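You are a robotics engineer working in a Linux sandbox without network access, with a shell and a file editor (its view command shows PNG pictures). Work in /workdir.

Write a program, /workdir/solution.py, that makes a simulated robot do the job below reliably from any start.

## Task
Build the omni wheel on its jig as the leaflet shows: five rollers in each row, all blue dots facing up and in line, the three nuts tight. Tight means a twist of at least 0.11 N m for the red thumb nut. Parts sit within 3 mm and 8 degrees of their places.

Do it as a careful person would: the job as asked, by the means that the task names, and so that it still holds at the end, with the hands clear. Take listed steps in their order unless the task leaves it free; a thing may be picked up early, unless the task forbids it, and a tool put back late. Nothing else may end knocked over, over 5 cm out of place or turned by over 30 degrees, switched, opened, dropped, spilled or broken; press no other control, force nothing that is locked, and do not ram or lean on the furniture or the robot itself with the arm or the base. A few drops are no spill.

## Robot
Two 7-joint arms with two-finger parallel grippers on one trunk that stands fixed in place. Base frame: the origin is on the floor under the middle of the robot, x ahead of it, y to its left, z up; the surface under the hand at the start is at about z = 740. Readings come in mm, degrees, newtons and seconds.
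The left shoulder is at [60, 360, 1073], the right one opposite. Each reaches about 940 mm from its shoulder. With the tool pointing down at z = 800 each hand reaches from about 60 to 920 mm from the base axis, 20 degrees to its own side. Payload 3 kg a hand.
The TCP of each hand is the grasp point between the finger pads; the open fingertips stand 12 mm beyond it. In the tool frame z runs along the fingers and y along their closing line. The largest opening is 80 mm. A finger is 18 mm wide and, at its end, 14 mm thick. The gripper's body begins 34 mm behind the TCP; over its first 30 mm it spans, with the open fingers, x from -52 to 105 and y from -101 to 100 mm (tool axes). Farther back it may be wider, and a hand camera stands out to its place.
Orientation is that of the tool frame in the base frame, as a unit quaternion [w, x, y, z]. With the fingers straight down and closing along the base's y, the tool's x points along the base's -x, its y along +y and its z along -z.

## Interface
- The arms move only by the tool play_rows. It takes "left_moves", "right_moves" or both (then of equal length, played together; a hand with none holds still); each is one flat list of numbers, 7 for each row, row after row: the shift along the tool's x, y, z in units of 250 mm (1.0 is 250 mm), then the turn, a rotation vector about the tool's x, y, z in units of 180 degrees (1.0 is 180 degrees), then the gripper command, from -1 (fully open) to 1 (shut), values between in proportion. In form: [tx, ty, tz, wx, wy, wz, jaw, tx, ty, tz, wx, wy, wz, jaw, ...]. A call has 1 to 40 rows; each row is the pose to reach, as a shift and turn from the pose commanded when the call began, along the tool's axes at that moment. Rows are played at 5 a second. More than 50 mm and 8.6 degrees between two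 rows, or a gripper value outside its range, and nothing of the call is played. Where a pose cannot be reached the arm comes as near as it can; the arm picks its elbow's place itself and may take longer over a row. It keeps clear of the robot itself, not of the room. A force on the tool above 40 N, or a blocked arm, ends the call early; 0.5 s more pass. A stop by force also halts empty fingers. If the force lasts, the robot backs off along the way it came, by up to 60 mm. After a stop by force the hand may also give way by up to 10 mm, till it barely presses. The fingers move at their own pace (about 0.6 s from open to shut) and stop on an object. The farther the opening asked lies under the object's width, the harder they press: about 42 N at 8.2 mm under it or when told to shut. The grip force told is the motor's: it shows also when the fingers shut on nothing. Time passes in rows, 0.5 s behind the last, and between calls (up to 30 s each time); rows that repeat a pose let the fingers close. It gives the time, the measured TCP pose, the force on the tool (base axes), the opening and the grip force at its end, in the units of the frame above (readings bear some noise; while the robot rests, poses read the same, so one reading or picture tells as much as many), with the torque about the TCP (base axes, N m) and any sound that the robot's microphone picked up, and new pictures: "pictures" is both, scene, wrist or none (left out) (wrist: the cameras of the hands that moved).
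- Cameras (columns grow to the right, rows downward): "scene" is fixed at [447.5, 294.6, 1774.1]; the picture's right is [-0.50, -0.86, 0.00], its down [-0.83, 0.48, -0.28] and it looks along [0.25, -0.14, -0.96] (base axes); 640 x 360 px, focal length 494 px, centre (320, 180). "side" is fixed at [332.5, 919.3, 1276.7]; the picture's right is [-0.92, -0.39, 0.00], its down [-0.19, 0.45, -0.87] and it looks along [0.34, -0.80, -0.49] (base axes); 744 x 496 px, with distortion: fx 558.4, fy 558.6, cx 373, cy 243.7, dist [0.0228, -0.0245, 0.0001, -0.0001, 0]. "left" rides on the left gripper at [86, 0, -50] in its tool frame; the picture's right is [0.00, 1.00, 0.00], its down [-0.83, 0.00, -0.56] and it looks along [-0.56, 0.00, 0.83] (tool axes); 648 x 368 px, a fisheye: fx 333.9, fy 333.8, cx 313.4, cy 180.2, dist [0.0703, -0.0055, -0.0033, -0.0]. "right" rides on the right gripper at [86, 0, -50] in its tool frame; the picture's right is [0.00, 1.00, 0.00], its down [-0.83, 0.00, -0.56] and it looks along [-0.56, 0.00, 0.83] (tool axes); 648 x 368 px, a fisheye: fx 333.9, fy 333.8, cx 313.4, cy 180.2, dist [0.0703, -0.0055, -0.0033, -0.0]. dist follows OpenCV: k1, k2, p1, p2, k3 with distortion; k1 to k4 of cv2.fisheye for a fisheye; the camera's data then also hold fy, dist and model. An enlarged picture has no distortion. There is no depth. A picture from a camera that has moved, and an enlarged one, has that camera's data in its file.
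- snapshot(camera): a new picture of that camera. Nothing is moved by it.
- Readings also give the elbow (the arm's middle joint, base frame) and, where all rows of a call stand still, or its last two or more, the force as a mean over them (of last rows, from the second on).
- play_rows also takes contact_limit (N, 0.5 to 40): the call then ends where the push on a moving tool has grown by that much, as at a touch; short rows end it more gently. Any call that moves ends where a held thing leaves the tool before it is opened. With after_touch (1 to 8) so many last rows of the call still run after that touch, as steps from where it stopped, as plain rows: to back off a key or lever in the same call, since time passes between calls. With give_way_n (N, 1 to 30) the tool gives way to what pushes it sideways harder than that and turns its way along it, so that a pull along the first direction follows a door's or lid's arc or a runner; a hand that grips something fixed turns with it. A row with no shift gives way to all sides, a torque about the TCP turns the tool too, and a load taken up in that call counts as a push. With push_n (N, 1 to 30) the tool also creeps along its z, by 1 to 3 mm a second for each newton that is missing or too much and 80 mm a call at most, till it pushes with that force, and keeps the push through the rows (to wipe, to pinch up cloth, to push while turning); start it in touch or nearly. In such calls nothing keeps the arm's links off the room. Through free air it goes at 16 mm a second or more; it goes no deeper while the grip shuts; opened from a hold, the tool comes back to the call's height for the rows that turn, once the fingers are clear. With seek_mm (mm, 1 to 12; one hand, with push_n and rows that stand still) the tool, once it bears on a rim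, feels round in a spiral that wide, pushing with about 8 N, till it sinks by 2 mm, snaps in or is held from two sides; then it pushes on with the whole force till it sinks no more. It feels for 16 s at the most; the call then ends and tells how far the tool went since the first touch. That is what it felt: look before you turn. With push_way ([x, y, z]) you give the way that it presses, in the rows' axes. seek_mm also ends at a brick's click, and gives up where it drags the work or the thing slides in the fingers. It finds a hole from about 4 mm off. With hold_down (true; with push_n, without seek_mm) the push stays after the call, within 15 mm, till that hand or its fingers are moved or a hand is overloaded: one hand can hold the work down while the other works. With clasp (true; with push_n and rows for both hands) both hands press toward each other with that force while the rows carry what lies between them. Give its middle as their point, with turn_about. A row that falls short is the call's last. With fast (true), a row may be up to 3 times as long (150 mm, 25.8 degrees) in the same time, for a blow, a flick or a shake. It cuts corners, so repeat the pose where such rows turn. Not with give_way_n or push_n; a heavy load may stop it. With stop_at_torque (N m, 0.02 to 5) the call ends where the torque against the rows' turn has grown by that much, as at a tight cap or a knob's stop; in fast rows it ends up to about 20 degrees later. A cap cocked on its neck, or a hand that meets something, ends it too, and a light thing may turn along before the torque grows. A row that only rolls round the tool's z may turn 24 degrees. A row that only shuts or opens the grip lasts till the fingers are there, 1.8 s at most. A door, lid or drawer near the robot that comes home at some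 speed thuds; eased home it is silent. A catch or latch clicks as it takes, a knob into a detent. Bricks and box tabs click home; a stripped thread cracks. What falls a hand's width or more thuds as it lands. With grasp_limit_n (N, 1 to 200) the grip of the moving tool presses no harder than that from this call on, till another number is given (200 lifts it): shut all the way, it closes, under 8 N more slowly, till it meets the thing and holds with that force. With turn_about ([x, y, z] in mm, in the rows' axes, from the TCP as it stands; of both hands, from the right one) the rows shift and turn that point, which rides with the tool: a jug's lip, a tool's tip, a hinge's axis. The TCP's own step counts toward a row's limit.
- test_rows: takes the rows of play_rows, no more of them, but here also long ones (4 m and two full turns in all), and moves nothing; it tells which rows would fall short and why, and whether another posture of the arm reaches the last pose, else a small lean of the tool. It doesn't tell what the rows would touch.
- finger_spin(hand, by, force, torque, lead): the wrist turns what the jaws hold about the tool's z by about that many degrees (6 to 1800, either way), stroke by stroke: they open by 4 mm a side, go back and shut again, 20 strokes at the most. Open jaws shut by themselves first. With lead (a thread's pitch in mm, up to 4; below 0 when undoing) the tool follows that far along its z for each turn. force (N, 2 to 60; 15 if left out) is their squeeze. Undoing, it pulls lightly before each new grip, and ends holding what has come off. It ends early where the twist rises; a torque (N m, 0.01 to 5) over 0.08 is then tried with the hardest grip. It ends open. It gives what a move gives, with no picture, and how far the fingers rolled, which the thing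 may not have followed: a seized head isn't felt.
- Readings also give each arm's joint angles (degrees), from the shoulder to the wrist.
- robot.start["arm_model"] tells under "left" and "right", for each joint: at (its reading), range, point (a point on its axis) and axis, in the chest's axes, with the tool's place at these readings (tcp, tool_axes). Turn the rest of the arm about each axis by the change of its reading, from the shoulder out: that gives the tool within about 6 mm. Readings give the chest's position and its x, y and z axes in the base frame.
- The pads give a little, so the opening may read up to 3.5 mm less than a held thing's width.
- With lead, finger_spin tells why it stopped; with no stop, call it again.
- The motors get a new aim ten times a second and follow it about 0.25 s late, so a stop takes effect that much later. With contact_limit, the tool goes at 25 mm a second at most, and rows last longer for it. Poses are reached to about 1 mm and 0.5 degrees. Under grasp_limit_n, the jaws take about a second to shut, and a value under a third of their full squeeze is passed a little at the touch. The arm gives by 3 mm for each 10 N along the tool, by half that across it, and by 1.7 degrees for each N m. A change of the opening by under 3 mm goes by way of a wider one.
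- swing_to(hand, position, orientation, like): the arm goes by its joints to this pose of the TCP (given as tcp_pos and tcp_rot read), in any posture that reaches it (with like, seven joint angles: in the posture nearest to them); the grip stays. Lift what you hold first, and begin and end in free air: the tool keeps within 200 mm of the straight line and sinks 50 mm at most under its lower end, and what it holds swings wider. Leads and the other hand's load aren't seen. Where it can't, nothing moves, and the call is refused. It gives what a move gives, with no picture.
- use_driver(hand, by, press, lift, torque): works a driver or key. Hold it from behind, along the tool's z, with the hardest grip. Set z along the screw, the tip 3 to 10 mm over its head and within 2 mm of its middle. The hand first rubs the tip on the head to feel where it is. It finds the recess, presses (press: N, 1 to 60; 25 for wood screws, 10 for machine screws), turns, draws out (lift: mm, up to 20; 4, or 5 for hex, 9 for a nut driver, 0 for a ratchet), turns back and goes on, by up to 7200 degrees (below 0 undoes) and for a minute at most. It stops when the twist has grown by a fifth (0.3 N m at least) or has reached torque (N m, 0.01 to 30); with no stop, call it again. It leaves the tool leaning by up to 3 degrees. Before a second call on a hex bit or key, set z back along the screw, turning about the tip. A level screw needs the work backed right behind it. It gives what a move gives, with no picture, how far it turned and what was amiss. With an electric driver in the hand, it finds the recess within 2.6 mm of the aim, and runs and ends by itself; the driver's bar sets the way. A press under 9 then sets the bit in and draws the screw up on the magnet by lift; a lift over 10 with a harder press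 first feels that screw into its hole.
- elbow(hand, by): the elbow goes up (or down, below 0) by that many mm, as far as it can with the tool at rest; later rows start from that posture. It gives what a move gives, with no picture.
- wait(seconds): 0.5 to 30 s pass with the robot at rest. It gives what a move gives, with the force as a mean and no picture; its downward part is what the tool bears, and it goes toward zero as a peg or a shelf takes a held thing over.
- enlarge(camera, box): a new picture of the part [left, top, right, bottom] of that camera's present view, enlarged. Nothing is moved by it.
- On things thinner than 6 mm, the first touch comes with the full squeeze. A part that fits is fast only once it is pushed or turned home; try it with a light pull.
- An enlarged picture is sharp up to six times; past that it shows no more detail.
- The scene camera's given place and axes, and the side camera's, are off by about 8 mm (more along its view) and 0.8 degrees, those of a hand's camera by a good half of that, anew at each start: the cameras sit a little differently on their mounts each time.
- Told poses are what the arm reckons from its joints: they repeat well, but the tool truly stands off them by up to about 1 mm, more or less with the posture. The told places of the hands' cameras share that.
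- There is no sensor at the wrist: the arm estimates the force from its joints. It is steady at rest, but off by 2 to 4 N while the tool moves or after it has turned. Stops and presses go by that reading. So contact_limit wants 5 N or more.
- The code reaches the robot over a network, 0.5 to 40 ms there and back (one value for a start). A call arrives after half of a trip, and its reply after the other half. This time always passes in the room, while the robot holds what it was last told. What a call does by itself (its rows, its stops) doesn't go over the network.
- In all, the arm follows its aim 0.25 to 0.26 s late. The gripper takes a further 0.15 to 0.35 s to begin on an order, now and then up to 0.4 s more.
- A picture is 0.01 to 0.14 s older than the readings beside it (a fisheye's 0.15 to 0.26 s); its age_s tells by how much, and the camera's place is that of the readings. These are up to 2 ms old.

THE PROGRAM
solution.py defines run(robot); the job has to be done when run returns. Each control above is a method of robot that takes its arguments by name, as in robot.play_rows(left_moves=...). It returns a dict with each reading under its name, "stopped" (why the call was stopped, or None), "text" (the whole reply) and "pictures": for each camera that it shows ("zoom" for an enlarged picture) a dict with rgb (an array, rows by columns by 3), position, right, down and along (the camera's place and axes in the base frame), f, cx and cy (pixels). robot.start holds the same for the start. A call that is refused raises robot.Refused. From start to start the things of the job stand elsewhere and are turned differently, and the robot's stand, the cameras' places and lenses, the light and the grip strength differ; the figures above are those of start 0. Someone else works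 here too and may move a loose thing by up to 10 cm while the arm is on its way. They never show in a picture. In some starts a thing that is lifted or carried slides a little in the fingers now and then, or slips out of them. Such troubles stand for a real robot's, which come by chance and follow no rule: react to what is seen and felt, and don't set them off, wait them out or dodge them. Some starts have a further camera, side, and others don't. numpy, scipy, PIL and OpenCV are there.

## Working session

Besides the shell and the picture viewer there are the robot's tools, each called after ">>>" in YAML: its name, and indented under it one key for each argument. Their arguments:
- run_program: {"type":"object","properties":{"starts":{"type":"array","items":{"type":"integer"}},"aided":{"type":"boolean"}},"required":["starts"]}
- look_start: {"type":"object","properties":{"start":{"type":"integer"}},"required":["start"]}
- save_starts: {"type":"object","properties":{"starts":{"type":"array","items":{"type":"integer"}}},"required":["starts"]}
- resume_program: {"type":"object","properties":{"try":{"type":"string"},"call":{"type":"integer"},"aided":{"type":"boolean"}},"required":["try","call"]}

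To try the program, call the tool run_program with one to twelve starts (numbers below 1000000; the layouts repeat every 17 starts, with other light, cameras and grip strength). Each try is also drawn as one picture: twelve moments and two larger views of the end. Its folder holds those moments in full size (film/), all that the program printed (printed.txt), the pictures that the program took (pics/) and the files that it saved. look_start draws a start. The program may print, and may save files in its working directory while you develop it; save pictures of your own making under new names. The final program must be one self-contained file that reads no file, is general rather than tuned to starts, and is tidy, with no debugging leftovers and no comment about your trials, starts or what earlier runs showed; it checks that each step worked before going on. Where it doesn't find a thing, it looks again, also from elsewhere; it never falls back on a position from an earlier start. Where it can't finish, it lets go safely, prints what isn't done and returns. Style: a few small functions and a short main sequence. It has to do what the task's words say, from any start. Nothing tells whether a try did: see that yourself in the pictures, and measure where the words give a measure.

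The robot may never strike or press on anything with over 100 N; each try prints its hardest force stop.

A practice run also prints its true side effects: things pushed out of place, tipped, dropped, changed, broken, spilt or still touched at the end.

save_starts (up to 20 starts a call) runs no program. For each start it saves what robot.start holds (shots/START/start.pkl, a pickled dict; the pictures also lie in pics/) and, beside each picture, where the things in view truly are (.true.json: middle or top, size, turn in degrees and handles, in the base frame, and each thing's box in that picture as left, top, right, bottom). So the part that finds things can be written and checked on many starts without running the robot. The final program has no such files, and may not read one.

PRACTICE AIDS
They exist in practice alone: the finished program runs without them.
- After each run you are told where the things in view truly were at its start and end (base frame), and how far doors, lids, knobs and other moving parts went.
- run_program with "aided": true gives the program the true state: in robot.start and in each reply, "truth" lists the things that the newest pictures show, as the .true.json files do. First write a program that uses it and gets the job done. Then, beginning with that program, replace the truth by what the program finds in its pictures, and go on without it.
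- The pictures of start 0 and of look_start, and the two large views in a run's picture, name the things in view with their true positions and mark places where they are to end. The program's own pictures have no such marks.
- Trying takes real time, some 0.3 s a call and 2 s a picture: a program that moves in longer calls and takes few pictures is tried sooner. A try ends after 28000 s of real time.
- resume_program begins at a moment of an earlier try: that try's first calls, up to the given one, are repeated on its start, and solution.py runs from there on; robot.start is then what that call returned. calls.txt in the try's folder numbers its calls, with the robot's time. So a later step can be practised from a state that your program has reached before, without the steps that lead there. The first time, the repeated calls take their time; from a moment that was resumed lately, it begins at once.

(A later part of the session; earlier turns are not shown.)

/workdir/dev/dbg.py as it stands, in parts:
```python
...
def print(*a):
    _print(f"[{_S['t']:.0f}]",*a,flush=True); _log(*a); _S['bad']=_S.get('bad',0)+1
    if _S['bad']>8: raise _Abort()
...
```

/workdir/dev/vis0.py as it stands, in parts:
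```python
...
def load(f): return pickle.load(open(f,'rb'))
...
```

```bash
cd /workdir; sed -n 355,465p runs/018_start0/log.txt | cut -c1-260
```

```text
[1516|4963]    roll left 6 e [-3.03 -0.08  0.61 -0.29] w 13.5 g 42.3 F [-6.2, 0.7, 2.4] tw -179 J7 -156.4
[1526|5013]    roll left 6 e [-3.54 -0.03  0.91 -0.18] w 12.7 g 41.8 F [-8.9, 2.2, 2.6] tw -179 J7 -156.4
[1537|5059]    roll left 6 e [-2.71 -0.08  0.62 -0.29] w 13.5 g 41.8 F [-4.4, -0.4, 2.7] tw -179 J7 -156.4
[1541|5067] Trying again: the nut doesn't get tight.
[1543|5070]   SEAT 12 False 6.3 v195 0.01 [ 0.78 -0.4   6.32  0.02  0.   -0.01]
[1543|5072]   SEAT 13 True -1.1 v196 0.93 [-0.43 -0.84 -1.09 -0.32  0.44 -0.11]
[1543|5073]   SEAT 14 False 0.1 v197 0.00 [0.28 0.06 0.09 0.02 0.   0.02]
[1543|5074] SURVEY missing [0, 0, 0, 0] n 2
[1543|5074] SCREW
[1546|5078]   wheel v199 0.87 [ 6.06  2.32 38.79 -2.05]
[1546|5079]   SEAT 13 True 0.1 v200 0.94 [-0.29 -0.36  0.08 -0.06  0.2   0.  ]
[1556|5105]    roll left 23.9 e [-2.75  0.3   0.96 -0.41] w 13.0 g 18.4 F [-5.0, -1.4, 2.8] tw -179 J7 -155.9
[1566|5166]    roll left 6 e [-2.78  0.2   0.85 -0.3 ] w 13.5 g 41.6 F [-2.0, -0.6, -0.8] tw -179 J7 -156.2
[1577|5238]    roll left 6 e [-2.81  0.11  1.15 -0.3 ] w 12.7 g 42.4 F [-4.7, -2.7, 0.6] tw -179 J7 -156.6
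[1587|5306]    roll left 6 e [-2.65  0.27  0.66 -0.3 ] w 13.5 g 42.1 F [-1.6, -1.3, 1.9] tw -179 J7 -156.3
[1593|5318]   wheel v201 0.89 [ 6.23  2.16 38.73 -2.1 ]
[1593|5319]   SEAT 13 True -0.8 v202 0.96 [-0.84 -0.8  -0.81  0.14  0.23 -0.17]
[1607|5372]    roll left 6 e [-2.56 -0.29  1.28 -0.44] w 12.7 g 41.8 F [-1.8, -2.5, -0.7] tw -179 J7 -156.7
[1617|5413]    roll left 6 e [-2.27 -0.07  0.48 -0.08] w 13.5 g 42.2 F [-1.2, -0.7, 0.6] tw -179 J7 -156.9
[1628|5473]    roll left 6 e [-2.33 -0.26  1.08 -0.19] w 12.7 g 42.4 F [-6.3, -0.6, 2.0] tw -179 J7 -156.8
[1634|5488]   wheel v203 0.88 [ 6.44  2.28 38.92 -2.05]
[1634|5489]   SEAT 13 True -0.2 v204 0.94 [-0.41 -0.43 -0.2  -0.17  0.17  0.09]
[1644|5514]   play left False miss [  -1.15    0.62    0.65    0.43   -0.03 -136.31] F [0.6, -0.6, -0.2] w 13.2 ['stopped in row 8 (left hand): the torque grew by the amount asked; the commanded pose is now the measured one']
[1644|5514]    roll left 6 e [ 0. -0. -0. -0.] w 13.2 g 42.3 F [0.6, -0.6, -0.2] tw -42 J7 -34.3
[1650|5523]   wheel v205 0.89 [ 6.3   2.35 38.86 -2.13]
[1650|5525]   SEAT 13 True -0.6 v206 0.93 [-0.45 -0.57 -0.57 -0.16  0.1   0.02]
[1650|5525] TIGHT
[1650|5525] PICK nut [367.    1.1 745.7  -0.    0.5]
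[1653|5529]    rec v207 nut [367.   1. 746.] -> nut [367.2   1.2 745.4  -0.    0.6] 0.99
[1660|5539] PICKED nut left grip 0 w 13.0 [366.9   1.7 786.2 -60.  179.4] J [31.3, 22.9, 14.9, 140.9, -19.3, 17.3, 3.5]
[1665|5552]   load v208 1.00 [ 1.81 -0.4  -0.17  0.    0.43 -0.  ]
[1665|5554]   wheel v209 0.90 [ 6.55  2.67 38.73 -2.12]
[1672|5567]   lined [ -0.73  -0.42 -10.44  -0.04   0.41   0.07]
[1674|5575] FITTED nut 12 left twist 38 [-0.6  -0.17 -4.74 -0.04  0.41  0.07] F [-0.2, 2.5, 4.7]
[1682|5615]   SEAT 12 True 3.9 v210 0.97 [-0.44 -0.55  3.9  -0.31  0.27  0.33]
[1682|5615] SCREW
[1688|5622]   wheel v211 0.92 [ 6.44  2.41 38.69 -1.34]
[1688|5623]   SEAT 12 True 4.2 v212 1.00 [ 0.16  0.08  4.21  0.02 -0.32 -0.11]
[1695|5643]    roll left 23.9 e [-1.13 -0.53 -0.25 -0.  ] w 13.2 g 16.9 F [-0.6, -1.3, -2.0] tw -127 J7 -109.3
[1702|5664]    roll left 23.9 e [-1.27 -0.51  0.15  0.36] w 13.2 g 16.8 F [-3.5, 0.4, -1.2] tw -127 J7 -109.9
[1709|5686]    roll left 23.9 e [-1.02 -0.7  -0.15  0.11] w 13.2 g 15.1 F [-1.0, -1.8, -2.7] tw -127 J7 -110.0
[1716|5711]    roll left 23.9 e [-1.29 -0.64  0.15  0.36] w 13.2 g 16.3 F [-1.1, 0.0, -3.6] tw -127 J7 -110.1
[1723|5735]    roll left 23.9 e [-1.38 -0.7  -0.15  0.36] w 13.2 g 16.1 F [-0.6, 0.7, -2.1] tw -127 J7 -110.3
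[1731|5757]    roll left 23.9 e [-1.16 -0.67 -0.25  0.22] w 13.2 g 16.4 F [-0.6, -0.1, -1.5] tw -127 J7 -110.7
[1738|5779]    roll left 23.9 e [-1.07 -0.62 -0.45  0.22] w 13.2 g 16.2 F [-1.1, -1.2, -2.1] tw -127 J7 -110.5
[1745|5800]    roll left 23.9 e [-0.88 -0.73 -0.45  0.11] w 13.2 g 14.9 F [-1.3, -1.6, -2.7] tw -127 J7 -110.6
[1752|5819]    roll left 23.9 e [-1.13 -0.53 -0.15  0.22] w 13.2 g 16.4 F [-0.4, -1.2, -3.3] tw -127 J7 -110.8
[1759|5842]    roll left 23.9 e [-1.68 -0.42 -0.35  0.22] w 13.2 g 15.8 F [-0.3, -0.2, -2.5] tw -127 J7 -110.7
[1766|5866]    roll left 23.9 e [-1.38 -0.7  -0.35  0.22] w 13.2 g 16.0 F [-1.1, 0.1, 0.1] tw -127 J7 -110.6
[1773|5889]    roll left 23.9 e [ 0.51 -0.64 -0.34  0.11] w 13.8 g 19.2 F [0.1, -0.7, -2.5] tw -127 J7 -110.8
[1778|5906]   play left False miss [  -0.16    0.36   -0.44    0.24    0.02 -144.23] F [1.2, 0.4, -0.6] w 12.7 ['stopped in row 6 (left hand): the torque grew by the amount asked; the commanded pose is now the measured one']
[1778|5906]    roll left 6 e [ 0. -0. -0. -0.] w 12.7 g 41.9 F [1.2, 0.4, -0.6] tw 18 J7 18.7
[1784|5915]   wheel v213 0.93 [ 6.86  2.39 38.65 -1.98]
[1784|5916]   SEAT 12 True -0.4 v214 0.94 [ 0.2   0.28 -0.35  0.1  -0.33 -0.01]
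[1784|5916] TIGHT
[1784|5916] PICK nut [397.2 -99.9 745.7   0.    0.6]
[1788|5921]   swing left 2.8s [ 0.43  0.24 -0.66  0.23 -0.11 -0.  ] [-11.2, -43.8, -0.4, 166.6, -0.1, 57.1, -11.5] []
[1793|5928]    rec v215 nut [ 397. -100.  746.] -> nut [398.1 -98.6 745.    0.    0.5] 0.96
[1802|5939] PICKED nut right grip 0 w 13.0 [397.4 -99.3 786.2  45.  179.5] J [20.8, 18.4, 12.9, 149.7, -18.6, 12.4, 6.3]
[1807|5953]   load v216 1.00 [-1.3  -0.48 -0.03  0.    0.28  0.  ]
[1807|5955]   wheel v217 0.93 [ 6.35  2.05 38.5  -1.95]
[1814|5967]   lined [ -0.53   0.45 -10.51  -0.11  -0.1    0.1 ]
[1816|5976] FITTED nut 14 right twist 170 [-0.49  0.36 -4.61  0.06  0.18  0.07] F [0.3, 0.9, 2.5]
[1824|6020]   SEAT 14 True 5.0 v218 0.99 [-1.34  0.82  5.    0.02  0.38 -0.03]
[1824|6020] SCREW
[1830|6028]   wheel v219 0.95 [ 6.51  1.61 38.49 -1.71]
[1830|6029]   SEAT 14 True 4.1 v220 0.98 [ 0.17 -0.19  4.13  0.02 -0.35  0.31]
[1840|6072]    roll right 23.9 e [ 1.44  1.49  1.64 -0.15] w 14.0 g 16.3 F [-3.6, 0.8, -0.1] tw 5 J7 0.5
[1845|6096]    roll right 23.9 e [ 1.51  1.7   1.44 -0.15] w 13.2 g 16.4 F [-3.7, 1.5, 0.9] tw 5 J7 1.2
[1851|6121]    roll right 23.9 e [ 1.45  1.77  2.14 -0.26] w 13.8 g 16.2 F [-1.9, 1.3, 0.4] tw 5 J7 0.8
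[1857|6145]    roll right 23.9 e [ 1.16  1.78  2.04 -0.15] w 13.2 g 16.3 F [-3.1, 3.3, -0.4] tw 5 J7 0.5
[1864|6172]    roll right 23.9 e [ 1.52  1.84  1.34 -0.  ] w 13.8 g 15.7 F [-7.6, -1.9, 4.2] tw 5 J7 0.5
[1870|6201]    roll right 23.9 e [ 1.59  1.91  1.44 -0.26] w 13.2 g 16.2 F [-2.5, 3.3, 0.1] tw 5 J7 0.2
[1876|6229]    roll right 23.9 e [ 1.59  1.9   1.84 -0.15] w 13.8 g 15.4 F [-1.1, 3.9, -0.5] tw 5 J7 0.2
[1881|6254]    roll right 23.9 e [ 1.31  1.91  1.94 -0.15] w 13.2 g 17.0 F [-3.1, 2.3, 0.1] tw 5 J7 0.2
[1887|6284]    roll right 23.9 e [ 0.88  1.79  1.64 -0.15] w 13.8 g 15.6 F [-3.2, 2.5, 1.0] tw 5 J7 0.1
[1893|6314]    roll right 23.9 e [ 1.3   1.77  1.74 -0.26] w 13.2 g 16.6 F [-2.8, 1.4, 0.9] tw 5 J7 0.0
[1899|6341]    roll right 23.9 e [ 0.96  1.86  2.04 -0.15] w 13.8 g 15.2 F [-3.4, 4.0, -1.3] tw 5 J7 0.2
[1904|6369]    roll right 23.9 e [ 1.52  1.84  2.14 -0.  ] w 13.2 g 16.9 F [-6.2, -0.1, -0.2] tw 5 J7 0.2
[1914|6429]    roll right 6 e [ 1.31  1.92  1.64 -0.62] w 12.7 g 41.9 F [-2.4, 2.2, -1.8] tw 5 J7 0.2
[1921|6463]   play right False miss [   1.17    1.92    1.64   -0.04    0.37 -123.19] F [1.0, 0.6, 0.3] w 12.7 ['stopped in row 10 (right hand): the torque grew by the amount asked; the commanded pose is now the measured one']
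[1921|6463]    roll right 6 e [0. 0. 0. 0.] w 12.7 g 42.0 F [1.0, 0.6, 0.3] tw 128 J7 -115.4
[1927|6474]   wheel v221 0.96 [ 6.47  1.55 38.32 -2.  ]
[1927|6477]   SEAT 14 True -0.2 v222 0.89 [ 0.08 -0.2  -0.16 -0.1  -0.19 -0.11]
[1927|6477] TIGHT
[1933|6484]   SEAT 12 True -0.1 v223 0.92 [ 0.43  0.85 -0.1   0.14 -0.4  -0.23]
[1933|6486]   SEAT 13 True 0.2 v224 0.86 [ 0.2  -0.54  0.18 -0.35  0.1  -0.15]
[1933|6488]   SEAT 14 True -1.1 v225 0.85 [-1.35  0.14 -1.1   0.05  0.43 -0.1 ]
[1939|6496] YAW [('red thumb ', [703.0, 131.0, 817.0], 66.0, 0), ('silver whe', [680.0, 132.0, 791.0], -92.0, 0)]
[1941|6498]   play right False miss [ -1.13   1.98 -10.19   0.18  -0.09   0.07] F [0.0, 0.2, 1.2] w 20.8 ['right hand out of reach, approached as far as the arm can: row 7 (row 7: the arm is stretched; short by 6.0 mm and 0.0 degrees)']
[1943|6500]   play right False miss [-2.35  3.67 -2.37  0.21 -0.37  0.16] F [0.5, -0.3, 0.7] w 20.8 ['right hand out of reach, approached as far as the arm can: row 1 (row 1: the arm is stretched; short by 5.0 mm and 0.0 degrees)']
[1944|6502]   play right False miss [-2.76  3.07 -0.38 -0.01  0.19  0.06] F [-0.6, 1.1, 0.7] w 20.8 ['right hand out of reach, approached as far as the arm can: row 1 (row 1: the arm is stretched; short by 4.0 mm and 0.0 degrees)']
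[1947|6513]   play right False miss [ -0.82   1.95  -1.55   0.29  -0.16 -59.98] F [3.4, 6.1, 0.2] w 13.8 ['right hand out of reach, approached as far as the arm can: row 3 (row 3: the arm is stretched; short by 2.0 mm and 7.0 degrees)']
[1947|6513]    roll right 8 e [0. 0. 0. 0.] w 13.8 g 15.0 F [3.4, 6.1, 0.2] tw 127 J7 -125.6
[1950|6523] YAW 16N [('red thumb ', [703.0, 131.0, 817.0], 66.0, 0), ('silver whe', [680.0, 132.0, 791.0], -92.0, 0)]
[1953|6540]    roll right 8 e [-1.31 -0.26  1.4   0.  ] w 13.2 g 41.7 F [0.2, 7.1, -0.2] tw 127 J7 -126.0
[1955|6550] YAW full [('red thumb ', [703.0, 131.0, 817.0], 39.0, 0), ('silver whe', [680.0, 132.0, 791.0], -92.0, 0)]
[1960|6556] YAW [('red thumb ', [672.0, 150.0, 817.0], -70.0, 180), ('silver whe', [680.0, 132.0, 791.0], -92.0, 0)]
[1970|6582]    roll right 8 e [ 2.4  -0.73  1.41  0.29] w 13.8 g 15.1 F [-1.3, 1.8, 0.8] tw 48 J7 -48.7
[1972|6589] YAW 16N [('red thumb ', [672.0, 151.0, 817.0], -129.0, 180), ('silver whe', [680.0, 132.0, 791.0], -92.0, 0)]
[1975|6603]    roll right 8 e [ 1.32 -0.09  1.42  0.29] w 13.2 g 42.1 F [-1.4, 0.2, 1.7] tw 48 J7 -49.5
[1977|6606] YAW full [('red thumb ', [672.0, 151.0, 817.0], 171.0, 180), ('silver whe', [680.0, 132.0, 791.0], -92.0, 0)]
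[1981|6612] YAW [('red thumb ', [671.0, 114.0, 817.0], 101.0, 0), ('silver whe', [680.0, 132.0, 791.0], -92.0, 0)]
[1992|6648]    roll right 8 e [1.77 1.52 0.98 0.2 ] w 13.8 g 16.1 F [-0.4, -0.4, -1.0] tw 110 J7 -108.3
[1994|6654] YAW 16N [('red thumb ', [670.0, 114.0, 817.0], 101.0, 0), ('silver whe', [680.0, 132.0, 791.0], -92.0, 0)]
[1997|6668]    roll right 8 e [ 1.54  1.54  0.98 -0.27] w 13.2 g 41.7 F [0.3, 1.3, 0.5] tw 110 J7 -108.7
[1999|6673] YAW full [('red thumb ', [670.0, 114.0, 817.0], 93.0, 0), ('silver whe', [680.0, 132.0, 791.0], -92.0, 0)]
[2000|6674] The wheel is built.
[2005|6680]   swing right 4.3s [ 0.1   0.1   0.57 -0.11  0.   -0.11] [-11.5, -43.8, -0.3, 166.7, -0.2, 57.0, -11.7] []
[2006|6680]   swing left 0.7s [ 0.23 -0.06  0.34  0.23  0.   -0.  ] [-11.1, -43.6, -0.4, 166.6, -0.1, 57.0, -11.3] []
```

```bash
cd /workdir; for s in 1 3 11; do echo == $s; grep -n -E "YAW|TIGHT|ROCK|Trying|passed its|PICK(ED)? nut|FITTED nut|SEAT 1[234]|PUT" runs/018_start$s/log.txt | cut -c1-200; done
```

```text
== 1
45:[79|126] PICK nut [643.3 112.6 753.8  -0.    1.3]
48:[98|147] PICKED nut left grip 0 w 13.0 [643.6 115.6 794.2 -45.  179.5] J [11.5, 38.5, 11.3, 107.7, -12.0, 34.7, -15.0]
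50:[106|160] PUT [455.1 -75.  809.7 -47.8 180. ]
65:[141|216] Trying again: the roller is no longer there.
78:[178|269] Trying again: the roller is no longer there.
180:[470|687] PICK nut [826.6  -3.3 753.7  -0.    0.8]
182:[477|695]   play right False miss [ 0.54 -0.31  0.94  0.1   0.2   0.06] F [-0.8, 0.5, 0.0] w 24.1 ['stopped in row 8 (right hand): the force on the tool passed its limit at 40 N (the readings are 
183:[480|700] PICKED nut right grip 15 w 13.3 [813.   -9.5 794.   30.  159.2] J [12.2, 68.0, 19.7, 61.3, -25.1, 33.5, 5.5]
185:[490|713] PUT [ 456.2   52.1  808.4 -267.2  160. ]
186:[490|713] PICK nut [454.3  77.5 745.7  -0.    0.8]
189:[506|730] PICKED nut left grip 0 w 12.9 [455.   78.6 786.2 -45.  179.4] J [18.3, 23.6, 14.2, 138.8, -18.6, 18.5, 4.0]
194:[518|755] FITTED nut 13 left twist -2 [ 0.33  0.45 -4.6   0.06 -0.04 -0.06] F [-0.1, 0.2, 0.7]
195:[528|794]   SEAT 13 True 3.7 v115 0.95 [ 0.58  1.27  3.74  0.18 -0.34  0.22]
198:[533|800]   SEAT 13 True 4.0 v117 0.98 [-0.21 -0.43  3.97 -0.26  0.26 -0.14]
214:[631|1158]   SEAT 13 True -0.5 v119 0.92 [-0.73 -0.08 -0.46 -0.02  0.32 -0.06]
215:[631|1158] TIGHT
216:[631|1158] PICK nut [454.6 -74.2 745.7  -0.    0.6]
219:[647|1176] PICKED nut right grip 0 w 12.9 [454.  -74.8 786.2  45.  179.5] J [17.4, 24.2, 15.4, 138.5, -20.1, 18.5, 5.4]
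224:[662|1211] FITTED nut 14 right twist 179 [-0.46  0.69 -4.66 -0.03 -0.2  -0.03] F [-0.3, 0.6, -0.3]
225:[670|1245]   SEAT 14 True 3.5 v123 0.99 [ 0.06 -0.12  3.45  0.11  0.34 -0.19]
228:[676|1251]   SEAT 14 True 4.2 v125 0.97 [ 0.4   0.4   4.24 -0.04 -0.36  0.03]
245:[771|1594]   SEAT 14 True -0.3 v127 0.85 [ 0.43  0.23 -0.31 -0.25 -0.16 -0.11]
246:[771|1594] TIGHT
247:[771|1594] PICK nut [443.6 139.3 745.7   0.    0.6]
250:[787|1614] PICKED nut left grip 0 w 12.9 [444.3 141.7 786.2 -30.  179.5] J [14.5, 19.4, 11.7, 146.9, -16.5, 14.0, 11.6]
254:[801|1651] FITTED nut 12 left twist 38 [-0.17  0.3  -4.48  0.06  0.19  0.03] F [-0.3, 1.5, 0.0]
255:[810|1699]   SEAT 12 True 4.5 v131 0.96 [-0.05 -0.46  4.55 -0.2   0.26 -0.07]
258:[816|1708]   SEAT 12 True 4.0 v133 1.00 [ 0.61 -0.11  3.97 -0.34 -0.41 -0.04]
274:[910|2074]   SEAT 12 True -0.3 v135 0.92 [ 0.46 -0.13 -0.33  0.18 -0.29 -0.13]
275:[910|2074] TIGHT
276:[913|2077]   SEAT 12 True -0.3 v136 0.94 [ 0.3  -0.99 -0.29 -0.33 -0.42  0.09]
277:[913|2078]   SEAT 13 True -1.0 v137 0.89 [-1.16  0.26 -1.04 -0.29  0.85  0.13]
278:[913|2079]   SEAT 14 True -0.1 v138 0.94 [ 0.86  0.75 -0.14  0.54 -0.38  0.05]
279:[916|2082] YAW [('red thumb ', [695.0, 32.0, 817.0], 95.0, 0), ('silver whe', [673.0, 31.0, 791.0], -88.0, 0)]
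281:[924|2101] YAW 16N [('red thumb ', [695.0, 31.0, 817.0], 93.0, 0), ('silver whe', [673.0, 31.0, 791.0], -90.0, 0)]
283:[929|2123] YAW full [('red thumb ', [695.0, 31.0, 817.0], 80.0, 0), ('silver whe', [673.0, 31.0, 791.0], -92.0, 0)]
284:[933|2128] YAW [('red thumb ', [664.0, 50.0, 817.0], -9.0, 0), ('silver whe', [673.0, 31.0, 791.0], -92.0, 0)]
286:[945|2160] YAW 16N [('red thumb ', [664.0, 49.0, 817.0], -30.0, 0), ('silver whe', [673.0, 31.0, 791.0], -90.0, 0)]
288:[950|2188] YAW full [('red thumb ', [664.0, 50.0, 817.0], -43.0, 0), ('silver whe', [673.0, 31.0, 791.0], -92.0, 0)]
289:[955|2196] YAW [('red thumb ', [663.0, 13.0, 817.0], -67.0, 0), ('silver whe', [673.0, 31.0, 791.0], -92.0, 0)]
291:[966|2229] YAW 16N [('red thumb ', [663.0, 13.0, 817.0], -67.0, 0), ('silver whe', [673.0, 31.0, 791.0], -92.0, 0)]
293:[971|2254] YAW full [('red thumb ', [663.0, 13.0, 817.0], -75.0, 0), ('silver whe', [673.0, 31.0, 791.0], -92.0, 0)]
== 3
89:[85|204] PICK nut [652.   63.3 753.7  -0.    0.8]
92:[113|222] PICKED nut left grip 0 w 13.4 [652.8  62.6 794.2 -60.  179.5] J [12.2, 43.5, 15.8, 99.5, -17.5, 38.7, -22.4]
94:[121|236] PUT [447.2  25.  809.7 -40.9 180. ]
95:[121|236] PICK nut [804.  -56.2 753.7  -0.    0.7]
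98:[136|252] PICKED nut right grip 20 w 13.8 [797.2 -56.9 794.5   0.  169.7] J [16.9, 63.0, 9.3, 63.8, -17.1, 44.8, 31.9]
100:[146|268] PUT [410.1  90.8 809.8  52.1 170. ]
140:[268|434] Trying again: the roller is no longer there.
224:[495|787] PICK nut [446.   24.7 745.7  -0.    0.6]
227:[509|802] PICKED nut left grip 0 w 13.0 [446.1  25.2 786.1 -45.  179.6] J [21.9, 26.9, 16.4, 133.4, -20.1, 21.3, 10.6]
231:[526|837] FITTED nut 12 left twist 37 [-0.3   0.11 -4.32  0.06 -0.08 -0.07] F [0.3, 1.7, 1.7]
232:[534|876]   SEAT 12 True 3.8 v155 0.97 [-0.35 -0.38  3.76 -0.19  0.31 -0.12]
235:[540|884]   SEAT 12 True 4.2 v157 1.00 [ 0.16  0.51  4.16 -0.17 -0.33 -0.12]
253:[656|1309]   SEAT 12 True -0.3 v159 0.93 [ 0.19  0.5  -0.3   0.15 -0.23 -0.2 ]
254:[656|1309] TIGHT
255:[656|1309] PICK nut [417.1  99.2 745.7   0.    0.5]
257:[667|1320] PICKED nut left grip 0 w 13.1 [416.8  99.3 786.2 -30.  179.4] J [23.1, 19.3, 10.4, 146.9, -14.6, 13.9, 17.2]
261:[680|1345] FITTED nut 13 left twist -7 [-0.11  0.3  -4.97 -0.24  0.19 -0.27] F [-0.1, 0.2, 2.1]
262:[689|1390]   SEAT 13 True 3.3 v163 0.99 [ 1.    1.    3.33  0.11 -0.36  0.04]
265:[695|1398]   SEAT 13 True 4.2 v165 1.00 [ 0.19 -0.09  4.21 -0.23  0.21 -0.13]
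282:[798|1808]   SEAT 13 True -0.4 v167 0.92 [ 0.02 -0.05 -0.43 -0.02  0.35 -0.17]
283:[798|1808] TIGHT
284:[798|1808] PICK nut [ 591.5 -333.9  745.7   -0.     0.9]
287:[813|1821] PICKED nut right grip 0 w 13.6 [ 591.4 -335.3  786.2   60.   179.4] J [2.5, 27.5, 0.2, 130.0, 0.9, 22.1, -58.5]
291:[828|1849] FITTED nut 14 right twist 178 [-0.44 -0.15 -4.92 -0.02 -0.16 -0.13] F [-1.1, -2.4, 2.3]
292:[836|1884]   SEAT 14 True 4.4 v171 0.99 [-0.88  0.23  4.36  0.28  0.31 -0.16]
295:[842|1891]   SEAT 14 True 4.3 v173 0.98 [-0.22 -0.27  4.28 -0.08 -0.23 -0.04]
311:[935|2229]   SEAT 14 True 0.0 v175 0.85 [-0.29 -0.18  0.   -0.16 -0.2  -0.26]
312:[935|2229] TIGHT
313:[941|2238]   SEAT 12 True -0.4 v176 0.93 [ 0.42  0.89 -0.44 -0.07 -0.48 -0.25]
314:[941|2240]   SEAT 13 True -1.2 v177 0.89 [ 0.79 -0.9  -1.2  -0.41 -0.04 -0.  ]
315:[941|2242]   SEAT 14 True -1.1 v178 0.98 [-1.01  0.05 -1.15  0.17  0.51 -0.01]
316:[947|2251] YAW [('red thumb ', [747.0, 29.0, 817.0], 46.0, 0), ('silver whe', [724.0, 29.0, 791.0], -92.0, 0)]
318:[958|2283] YAW 16N [('red thumb ', [747.0, 29.0, 817.0], 46.0, 0), ('silver whe', [724.0, 29.0, 791.0], -92.0, 0)]
320:[963|2307] YAW full [('red thumb ', [747.0, 29.0, 817.0], 38.0, 0), ('silver whe', [724.0, 29.0, 791.0], -92.0, 0)]
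321:[966|2313] YAW [('red thumb ', [716.0, 48.0, 817.0], -145.0, 0), ('silver whe', [724.0, 29.0, 791.0], -92.0, 0)]
323:[978|2349] YAW 16N [('red thumb ', [716.0, 48.0, 817.0], -145.0, 0), ('silver whe', [724.0, 29.0, 791.0], -92.0, 0)]
325:[983|2372] YAW full [('red thumb ', [716.0, 48.0, 817.0], -149.0, 0), ('silver whe', [724.0, 29.0, 791.0], -92.0, 0)]
326:[988|2378] YAW [('red thumb ', [715.0, 12.0, 817.0], 131.0, 0), ('silver whe', [724.0, 29.0, 791.0], -92.0, 0)]
328:[1000|2412] YAW 16N [('red thumb ', [715.0, 11.0, 817.0], 131.0, 0), ('silver whe', [724.0, 29.0, 791.0], -92.0, 0)]
330:[1005|2440] YAW full [('red thumb ', [715.0, 11.0, 817.0], 128.0, 0), ('silver whe', [724.0, 29.0, 791.0], -92.0, 0)]
== 11
50:[80|139] PICK nut [700.5  85.7 753.7  -0.    0.8]
53:[104|168] PICKED nut left grip 44 w 12.5 [708.  111.2 793.4  75.  151.4] J [0.2, 49.9, 18.9, 90.8, 20.9, 44.1, 72.3]
55:[113|184] PUT [496.    1.9 805.1   2.8 150. ]
61:[140|224] PUT [405.1  73.9 814.5   5.7 170. ]
159:[442|649] Trying again: the roller is no longer there.
186:[510|768] PICK nut [793.3  87.8 753.7  -0.    0.8]
189:[527|786] PICKED nut left grip 0 w 13.8 [792.8  86.3 794.2 -15.  179.4] J [15.2, 65.2, 9.4, 57.2, -10.3, 57.7, 9.9]
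194:[535|802] FITTED nut 13 left twist -3 [-0.02  0.08 -4.67  0.04  0.13 -0.  ] F [-0.3, -0.9, 0.4]
195:[543|829]   SEAT 13 True 3.0 v115 0.93 [ 0.52  0.98  3.02  0.32 -0.13  0.06]
198:[549|837]   SEAT 13 True 4.1 v117 0.97 [-0.26  0.06  4.14 -0.36  0.13  0.08]
214:[640|1176]   SEAT 13 True -0.0 v119 0.89 [-0.08  0.11 -0.04 -0.03  0.28 -0.08]
215:[640|1176] TIGHT
216:[640|1176] PICK nut [453.2  -1.1 745.7   0.    0.4]
218:[652|1192] PICKED nut left grip 0 w 13.0 [452.3   0.3 786.2 -45.  179.4] J [21.3, 29.4, 18.8, 129.2, -24.2, 24.0, 15.2]
222:[661|1212] FITTED nut 14 left twist 61 [-0.06  0.15 -4.84 -0.06 -0.23 -0.01] F [-1.1, 0.2, 1.9]
223:[670|1248]   SEAT 14 True 3.7 v123 0.96 [ 0.94 -0.44  3.69 -0.03 -0.4  -0.19]
226:[675|1254]   SEAT 14 True 3.9 v125 0.99 [-0.42  0.19  3.89  0.2   0.29  0.11]
241:[759|1580]   SEAT 14 True -0.2 v127 0.93 [-0.29  0.17 -0.2   0.11  0.35  0.13]
242:[759|1580] TIGHT
243:[759|1580] PICK nut [472.6 231.7 745.7  -0.    0.4]
245:[770|1592] PICKED nut left grip 0 w 13.5 [471.4 230.5 786.2 -15.  179.2] J [4.0, 18.3, 10.3, 149.3, -18.3, 12.6, 16.9]
249:[784|1625] FITTED nut 12 left twist 38 [-0.19  0.06 -4.76 -0.37  0.35 -0.43] F [1.3, -0.7, 2.0]
250:[792|1680]   SEAT 12 True 3.5 v131 0.94 [-0.74 -0.21  3.47 -0.29  0.25  0.35]
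253:[798|1688]   SEAT 12 True 4.1 v133 0.98 [ 0.28  0.    4.07 -0.02 -0.27  0.  ]
269:[889|2052]   SEAT 12 True -0.3 v135 0.91 [ 0.16 -0.01 -0.34  0.08 -0.26  0.1 ]
270:[889|2052] TIGHT
271:[892|2055]   SEAT 12 True -0.4 v136 0.95 [ 0.02  0.03 -0.41 -0.31 -0.37  0.19]
272:[892|2056]   SEAT 13 True -2.2 v137 0.88 [-0.31 -0.5  -2.23 -0.23  0.38  0.36]
273:[892|2057]   SEAT 14 True -1.4 v138 0.93 [ 0.16  0.43 -1.41  0.43  0.12  0.06]
274:[896|2060] YAW [('red thumb ', [695.0, 29.0, 817.0], 118.0, 0), ('silver whe', [673.0, 30.0, 791.0], -92.0, 0)]
276:[906|2082] YAW 16N [('red thumb ', [695.0, 29.0, 817.0], 117.0, 0), ('silver whe', [673.0, 30.0, 791.0], -92.0, 0)]
278:[911|2102] YAW full [('red thumb ', [695.0, 29.0, 817.0], 88.0, 0), ('silver whe', [673.0, 30.0, 791.0], -92.0, 0)]
279:[914|2106] YAW [('red thumb ', [664.0, 48.0, 817.0], 96.0, 0), ('silver whe', [673.0, 30.0, 791.0], -92.0, 0)]
281:[922|2134] YAW 16N [('red thumb ', [664.0, 48.0, 817.0], 83.0, 0), ('silver whe', [673.0, 30.0, 791.0], -92.0, 0)]
283:[927|2165] YAW full [('red thumb ', [664.0, 49.0, 817.0], 55.0, 0), ('silver whe', [673.0, 30.0, 791.0], -92.0, 0)]
284:[932|2172] YAW [('red thumb ', [663.0, 12.0, 817.0], 139.0, 0), ('silver whe', [673.0, 30.0, 791.0], -92.0, 0)]
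286:[944|2213] YAW 16N [('red thumb ', [663.0, 12.0, 817.0], 79.0, 0), ('silver whe', [673.0, 30.0, 791.0], -92.0, 0)]
288:[949|2241] YAW full [('red thumb ', [663.0, 12.0, 817.0], 33.0, 0), ('silver whe', [673.0, 30.0, 791.0], -92.0, 0)]
```

```bash
cd /workdir; ls runs/018_start0 | grep -v '^v' ; ls shots | head -30; python3 - <<'E'
import json,glob
for s in range(17):
    f=glob.glob(f'/workdir/shots/{s}/pics/*scene.true.json') or glob.glob(f'/workdir/shots/{s}/**/*scene*.true.json',recursive=True)
    T=json.load(open(f[0]))
    T=T if isinstance(T,list) else T.get('things',T)
    print(s,[(t['centre'],t.get('tilt')) for t in T if 'nut' in t['name']])
E
```

```text
calls.txt
film
film.png
log.txt
notes.pkl
pics
printed.txt
solution.py
step0.state
step11.state
step12.state
step5.state
step6.state
0
1
10
11
12
13
14
15
16
2
3
4
5
6
7
8
9
0 [([493.0, 344.0, 747.0], 90), ([700.0, 38.0, 753.0], 0), ([703.0, 230.0, 753.0], 0)]
1 [([445.0, 141.0, 745.0], 0), ([644.0, 114.0, 753.0], 0), ([828.0, -2.0, 753.0], 0)]
2 [([820.0, 150.0, 753.0], 0), ([749.0, 90.0, 753.0], 0), ([750.0, -27.0, 753.0], 0)]
3 [([804.0, -57.0, 753.0], 0), ([652.0, 62.0, 753.0], 0), ([591.0, -335.0, 745.0], 0)]
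4 [([792.0, -109.0, 753.0], 0), ([717.0, -168.0, 753.0], 0), ([654.0, -192.0, 753.0], 0)]
5 [([715.0, 338.0, 745.0], 0), ([431.0, 236.0, 745.0], 0), ([523.0, -263.0, 753.0], 0)]
6 [([594.0, 6.0, 753.0], 0), ([532.0, -84.0, 753.0], 0), ([580.0, 102.0, 753.0], 0)]
7 [([631.0, 135.0, 753.0], 0), ([726.0, -204.0, 753.0], 0), ([695.0, 172.0, 753.0], 0)]
8 [([510.0, 405.0, 753.0], 0), ([759.0, 139.0, 753.0], 0), ([662.0, 348.0, 753.0], 0)]
9 [([785.0, -110.0, 753.0], 0), ([511.0, 111.0, 753.0], 0), ([618.0, -296.0, 753.0], 0)]
10 [([768.0, 17.0, 753.0], 0), ([599.0, 110.0, 753.0], 0), ([666.0, -218.0, 753.0], 0)]
11 [([700.0, 85.0, 753.0], 0), ([472.0, 232.0, 745.0], 0), ([793.0, 87.0, 753.0], 0)]
12 [([524.0, -304.0, 753.0], 0), ([604.0, 182.0, 753.0], 0), ([521.0, -362.0, 753.0], 0)]
13 [([822.0, 148.0, 753.0], 0), ([495.0, -365.0, 745.0], 0), ([469.0, -267.0, 745.0], 0)]
14 [([786.0, -23.0, 753.0], 0), ([540.0, -198.0, 753.0], 0), ([617.0, -24.0, 753.0], 0)]
15 [([699.0, 246.0, 753.0], 0), ([821.0, 51.0, 753.0], 0), ([492.0, -362.0, 745.0], 0)]
16 [([554.0, -57.0, 753.0], 0), ([540.0, -267.0, 753.0], 0), ([812.0, -71.0, 753.0], 0)]
```

```bash
cd /workdir; sed -n 194,292p runs/018_start11/log.txt | cut -c1-230
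```

```text
[535|802] FITTED nut 13 left twist -3 [-0.02  0.08 -4.67  0.04  0.13 -0.  ] F [-0.3, -0.9, 0.4]
[543|829]   SEAT 13 True 3.0 v115 0.93 [ 0.52  0.98  3.02  0.32 -0.13  0.06]
[543|829] SCREW
[549|835]   wheel v116 0.86 [-0.19 -0.09 38.71  0.07]
[549|837]   SEAT 13 True 4.1 v117 0.97 [-0.26  0.06  4.14 -0.36  0.13  0.08]
[558|856]    roll left 23.9 e [ 1.29 -0.02 -0.25 -0.11] w 13.0 g 18.9 F [1.1, 4.4, 2.2] tw -168 J7 -143.1
[564|878]    roll left 23.9 e [ 0.68  0.04 -0.56 -0.22] w 13.0 g 19.2 F [-2.4, 4.8, 4.6] tw -168 J7 -142.8
[570|897]    roll left 23.9 e [ 1.29 -0.02 -0.25  0.13] w 14.0 g 15.5 F [2.1, 3.0, 2.3] tw -168 J7 -143.3
[577|922]    roll left 23.9 e [ 0.68  0.04 -0.16 -0.45] w 13.0 g 19.4 F [-0.1, 6.3, 1.5] tw -168 J7 -143.1
[583|944]    roll left 23.9 e [ 1.66  0.19 -0.65  0.13] w 13.8 g 19.4 F [1.5, 3.5, 2.8] tw -168 J7 -143.6
[590|971]    roll left 23.9 e [ 0.49  0.09 -0.06 -0.22] w 13.0 g 17.0 F [-1.5, 4.8, 1.4] tw -168 J7 -143.2
[595|997]    roll left 23.9 e [ 0.83  0.21 -0.36 -0.1 ] w 13.8 g 14.6 F [1.5, 4.2, 0.7] tw -168 J7 -143.1
[602|1023]    roll left 23.9 e [ 0.49  0.09 -0.46 -0.22] w 13.0 g 18.8 F [-2.1, 5.4, 4.7] tw -168 J7 -142.9
[608|1044]    roll left 23.9 e [ 1.01  0.47 -0.45 -0.09] w 13.8 g 15.5 F [1.1, 3.2, 2.3] tw -168 J7 -142.9
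[614|1074]    roll left 23.9 e [ 0.18  0.07 -0.76 -0.22] w 13.0 g 17.9 F [-1.9, 5.5, 4.0] tw -168 J7 -142.8
[620|1099]    roll left 23.9 e [ 0.9   0.08 -0.66  0.02] w 13.8 g 15.2 F [0.9, 3.6, 3.9] tw -168 J7 -143.1
[627|1130]    roll left 23.9 e [-0.27 -0.02 -0.26 -0.11] w 13.0 g 18.2 F [-2.4, 4.6, 5.3] tw -168 J7 -143.0
[635|1165]   play left False miss [  0.89  -0.33  -0.46   0.01  -0.31 -78.54] F [0.8, 3.8, 3.2] w 13.2 ['stopped in row 18 (left hand): the torque grew by the amount asked; the commanded pose is now the measured one']
[635|1165]    roll left 6 e [ 0. -0.  0.  0.] w 13.2 g 39.0 F [0.8, 3.8, 3.2] tw -89 J7 -71.3
[640|1175]   wheel v118 0.86 [-0.45 -0.31 38.67  1.09]
[640|1176]   SEAT 13 True -0.0 v119 0.89 [-0.08  0.11 -0.04 -0.03  0.28 -0.08]
[640|1176] TIGHT
[640|1176] PICK nut [453.2  -1.1 745.7   0.    0.4]
[644|1181]    rec v120 nut [453.  -1. 746.] -> nut [453.2  -0.4 744.6  -0.    0.6] 0.94
[652|1192] PICKED nut left grip 0 w 13.0 [452.3   0.3 786.2 -45.  179.4] J [21.3, 29.4, 18.8, 129.2, -24.2, 24.0, 15.2]
[656|1199]   load v121 0.99 [ 0.55  0.32  0.35  0.    0.41 -0.  ]
[656|1201]   wheel v122 0.90 [-0.42 -0.21 38.61  1.13]
[659|1206]   lined [ 0.14 -0.2  -9.84 -0.06 -0.23 -0.01]
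[661|1212] FITTED nut 14 left twist 61 [-0.06  0.15 -4.84 -0.06 -0.23 -0.01] F [-1.1, 0.2, 1.9]
[670|1248]   SEAT 14 True 3.7 v123 0.96 [ 0.94 -0.44  3.69 -0.03 -0.4  -0.19]
[670|1248] SCREW
[675|1253]   wheel v124 0.90 [-0.29 -0.5  38.75  0.01]
[675|1254]   SEAT 14 True 3.9 v125 0.99 [-0.42  0.19  3.89  0.2   0.29  0.11]
[683|1268]    roll left 23.9 e [ 1.67  0.68 -0.18  0.07] w 14.0 g 14.8 F [2.7, 5.1, 3.3] tw -105 J7 -85.4
[689|1285]    roll left 23.9 e [ 1.66  0.68 -0.68 -0.29] w 13.0 g 19.5 F [0.7, 5.2, 4.0] tw -105 J7 -85.0
[695|1301]    roll left 23.9 e [ 1.31  0.47 -0.58 -0.18] w 13.8 g 15.1 F [-0.6, 4.9, 4.2] tw -105 J7 -85.3
[702|1325]    roll left 23.9 e [ 0.89  0.62 -0.07 -0.07] w 13.5 g 19.0 F [0.3, 6.8, 3.2] tw -105 J7 -85.2
[707|1344]    roll left 23.9 e [ 1.24  0.54 -0.78 -0.18] w 13.0 g 16.9 F [-0.3, 6.6, 5.6] tw -105 J7 -85.4
[713|1365]    roll left 23.9 e [1.31 0.62 0.02 0.18] w 13.8 g 15.2 F [-0.3, 6.6, 3.4] tw -105 J7 -85.5
[719|1397]    roll left 23.9 e [ 1.59  0.47 -0.58 -0.07] w 13.0 g 17.0 F [2.6, 6.4, 2.9] tw -105 J7 -85.5
[726|1432]    roll left 23.9 e [ 1.17  0.61 -0.68 -0.08] w 13.8 g 15.1 F [0.5, 7.8, 2.5] tw -105 J7 -85.2
[731|1460]    roll left 23.9 e [ 0.96  0.69 -0.38 -0.29] w 13.8 g 14.4 F [-0.9, 7.2, 5.6] tw -105 J7 -85.2
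[737|1487]    roll left 23.9 e [ 1.17  0.47 -0.28 -0.08] w 13.0 g 17.9 F [-0.3, 5.4, 3.8] tw -105 J7 -85.5
[743|1514]    roll left 23.9 e [ 1.17  0.47 -0.48 -0.07] w 13.8 g 14.7 F [-1.3, 7.5, 5.6] tw -105 J7 -85.4
[752|1568]   play left False miss [  1.03   0.05  -0.07  -0.03   0.36 -44.5 ] F [-0.4, 4.6, 2.1] w 13.5 ['stopped in row 23 (left hand): the torque grew by the amount asked; the commanded pose is now the measured one']
[752|1568]    roll left 6 e [ 0.  0. -0.  0.] w 13.5 g 39.3 F [-0.4, 4.6, 2.1] tw -61 J7 -44.3
[759|1579]   wheel v126 0.92 [-0.51 -0.47 38.59 -0.96]
[759|1580]   SEAT 14 True -0.2 v127 0.93 [-0.29  0.17 -0.2   0.11  0.35  0.13]
[759|1580] TIGHT
[759|1580] PICK nut [472.6 231.7 745.7  -0.    0.4]
[762|1584]    rec v128 nut [473. 232. 746.] -> nut [473.  230.9 744.2   0.    0.8] 0.97
[770|1592] PICKED nut left grip 0 w 13.5 [471.4 230.5 786.2 -15.  179.2] J [4.0, 18.3, 10.3, 149.3, -18.3, 12.6, 16.9]
[775|1603]   load v129 1.00 [ 1.07 -0.08  0.42  0.    0.36  0.  ]
[775|1605]   wheel v130 0.92 [-0.56 -0.48 38.64 -0.93]
[782|1615]   lined [ 0.17  0.33 -9.26 -0.37  0.35 -0.43]
[784|1625] FITTED nut 12 left twist 38 [-0.19  0.06 -4.76 -0.37  0.35 -0.43] F [1.3, -0.7, 2.0]
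[792|1680]   SEAT 12 True 3.5 v131 0.94 [-0.74 -0.21  3.47 -0.29  0.25  0.35]
[792|1680] SCREW
[798|1687]   wheel v132 0.95 [-0.53 -0.58 38.61 -0.93]
[798|1688]   SEAT 12 True 4.1 v133 0.98 [ 0.28  0.    4.07 -0.02 -0.27  0.  ]
[808|1717]    roll left 23.9 e [ 1.32  0.6  -0.25  0.14] w 14.0 g 14.9 F [1.5, 4.2, 2.4] tw -128 J7 -108.1
[815|1743]    roll left 23.9 e [ 1.18  0.43 -0.76  0.12] w 13.0 g 19.4 F [0.6, 3.5, 4.5] tw -128 J7 -107.6
[820|1767]    roll left 23.9 e [ 1.45  0.33 -0.46  0.14] w 14.0 g 15.8 F [1.7, 3.4, 3.0] tw -128 J7 -107.8
[827|1800]    roll left 23.9 e [ 0.83  0.71 -0.25 -0.1 ] w 13.8 g 18.4 F [1.4, 3.6, 2.2] tw -128 J7 -107.3
[833|1821]    roll left 23.9 e [ 1.4   0.43 -0.86  0.01] w 13.0 g 16.9 F [1.9, 3.5, 3.2] tw -128 J7 -107.3
[840|1849]    roll left 23.9 e [ 1.37  0.74 -0.35  0.26] w 14.0 g 15.2 F [0.7, 2.4, 3.1] tw -128 J7 -107.9
[846|1878]    roll left 23.9 e [ 0.6   0.49 -0.36 -0.1 ] w 13.0 g 16.8 F [0.5, 3.7, 2.9] tw -128 J7 -107.4
[852|1901]    roll left 23.9 e [ 1.18  0.43 -0.16  0.26] w 13.8 g 15.2 F [1.8, 3.0, 4.0] tw -128 J7 -107.7
[858|1931]    roll left 23.9 e [ 0.41  0.18 -0.26  0.01] w 13.2 g 17.0 F [-0.2, 3.7, 4.7] tw -128 J7 -107.5
[864|1955]    roll left 23.9 e [ 1.19  0.65 -0.35  0.26] w 13.8 g 14.8 F [1.7, 3.1, 3.0] tw -128 J7 -107.9
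[870|1982]    roll left 23.9 e [ 0.87  0.62 -0.75  0.01] w 14.0 g 15.1 F [1.3, 4.1, 2.2] tw -128 J7 -107.7
[876|2011]    roll left 23.9 e [ 0.96  0.66 -0.55  0.01] w 13.0 g 15.2 F [0.5, 4.2, 3.1] tw -128 J7 -107.7
[884|2043]   play left False miss [   0.17   -0.48   -0.66   -0.06   -0.09 -102.42] F [-0.1, 2.1, 3.4] w 13.2 ['stopped in row 14 (left hand): the torque grew by the amount asked; the commanded pose is now the measured one']
[884|2043]    roll left 6 e [ 0. -0.  0. -0.] w 13.2 g 39.2 F [-0.1, 2.1, 3.4] tw -25 J7 -13.9
[889|2051]   wheel v134 0.95 [-0.35 -0.68 38.37 -1.92]
[889|2052]   SEAT 12 True -0.3 v135 0.91 [ 0.16 -0.01 -0.34  0.08 -0.26  0.1 ]
[889|2052] TIGHT
[892|2055]   SEAT 12 True -0.4 v136 0.95 [ 0.02  0.03 -0.41 -0.31 -0.37  0.19]
[892|2056]   SEAT 13 True -2.2 v137 0.88 [-0.31 -0.5  -2.23 -0.23  0.38  0.36]
[892|2057]   SEAT 14 True -1.4 v138 0.93 [ 0.16  0.43 -1.41  0.43  0.12  0.06]
[896|2060] YAW [('red thumb ', [695.0, 29.0, 817.0], 118.0, 0), ('silver whe', [673.0, 30.0, 791.0], -92.0, 0)]
[904|2077]    roll left 8 e [ 0.25  1.25 -0.25 -0.2 ] w 13.5 g 15.7 F [0.1, 5.9, 2.1] tw -23 J7 -11.5
[906|2082] YAW 16N [('red thumb ', [695.0, 29.0, 817.0], 117.0, 0), ('silver whe', [673.0, 30.0, 791.0], -92.0, 0)]
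[909|2096]    roll left 8 e [ 0.66  1.06  0.15 -0.2 ] w 13.5 g 39.4 F [1.3, 6.6, 2.8] tw -23 J7 -12.1
[911|2102] YAW full [('red thumb ', [695.0, 29.0, 817.0], 88.0, 0), ('silver whe', [673.0, 30.0, 791.0], -92.0, 0)]
[914|2106] YAW [('red thumb ', [664.0, 48.0, 817.0], 96.0, 0), ('silver whe', [673.0, 30.0, 791.0], -92.0, 0)]
[920|2128]    roll left 8 e [ 0.38  0.59  0.08 -0.39] w 13.8 g 16.8 F [2.2, 3.4, 2.8] tw -65 J7 -48.5
[922|2134] YAW 16N [('red thumb ', [664.0, 48.0, 817.0], 83.0, 0), ('silver whe', [673.0, 30.0, 791.0], -92.0, 0)]
[925|2157]    roll left 8 e [ 0.49  0.99  0.08 -0.06] w 13.2 g 39.2 F [1.9, 2.8, 2.2] tw -65 J7 -48.6
[927|2165] YAW full [('red thumb ', [664.0, 49.0, 817.0], 55.0, 0), ('silver whe', [673.0, 30.0, 791.0], -92.0, 0)]
[932|2172] YAW [('red thumb ', [663.0, 12.0, 817.0], 139.0, 0), ('silver whe', [673.0, 30.0, 791.0], -92.0, 0)]
[942|2205]    roll left 8 e [-0.19  0.73  0.19 -0.12] w 13.0 g 15.6 F [-0.8, 6.0, 0.5] tw -2 J7 8.0
[944|2213] YAW 16N [('red thumb ', [663.0, 12.0, 817.0], 79.0, 0), ('silver whe', [673.0, 30.0, 791.0], -92.0, 0)]
[947|2233]    roll left 8 e [-0.64  0.78  0.59 -0.23] w 12.8 g 39.0 F [0.7, 4.1, 0.6] tw -2 J7 8.5
[949|2241] YAW full [('red thumb ', [663.0, 12.0, 817.0], 33.0, 0), ('silver whe', [673.0, 30.0, 791.0], -92.0, 0)]
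[950|2243] The wheel is built.
[951|2244]   swing right 0.7s [ 0.   -0.1   0.07 -0.11  0.    0.11] [-11.2, -43.7, -0.6, 166.7, -0.4, 57.0, -11.3] []
[955|2248]   swing left 2.9s [ 0.14  0.39  0.31  0.11 -0.11 -0.23] [-11.4, -44.3, -0.6, 167.0, -0.3, 57.2, -11.5] []
```

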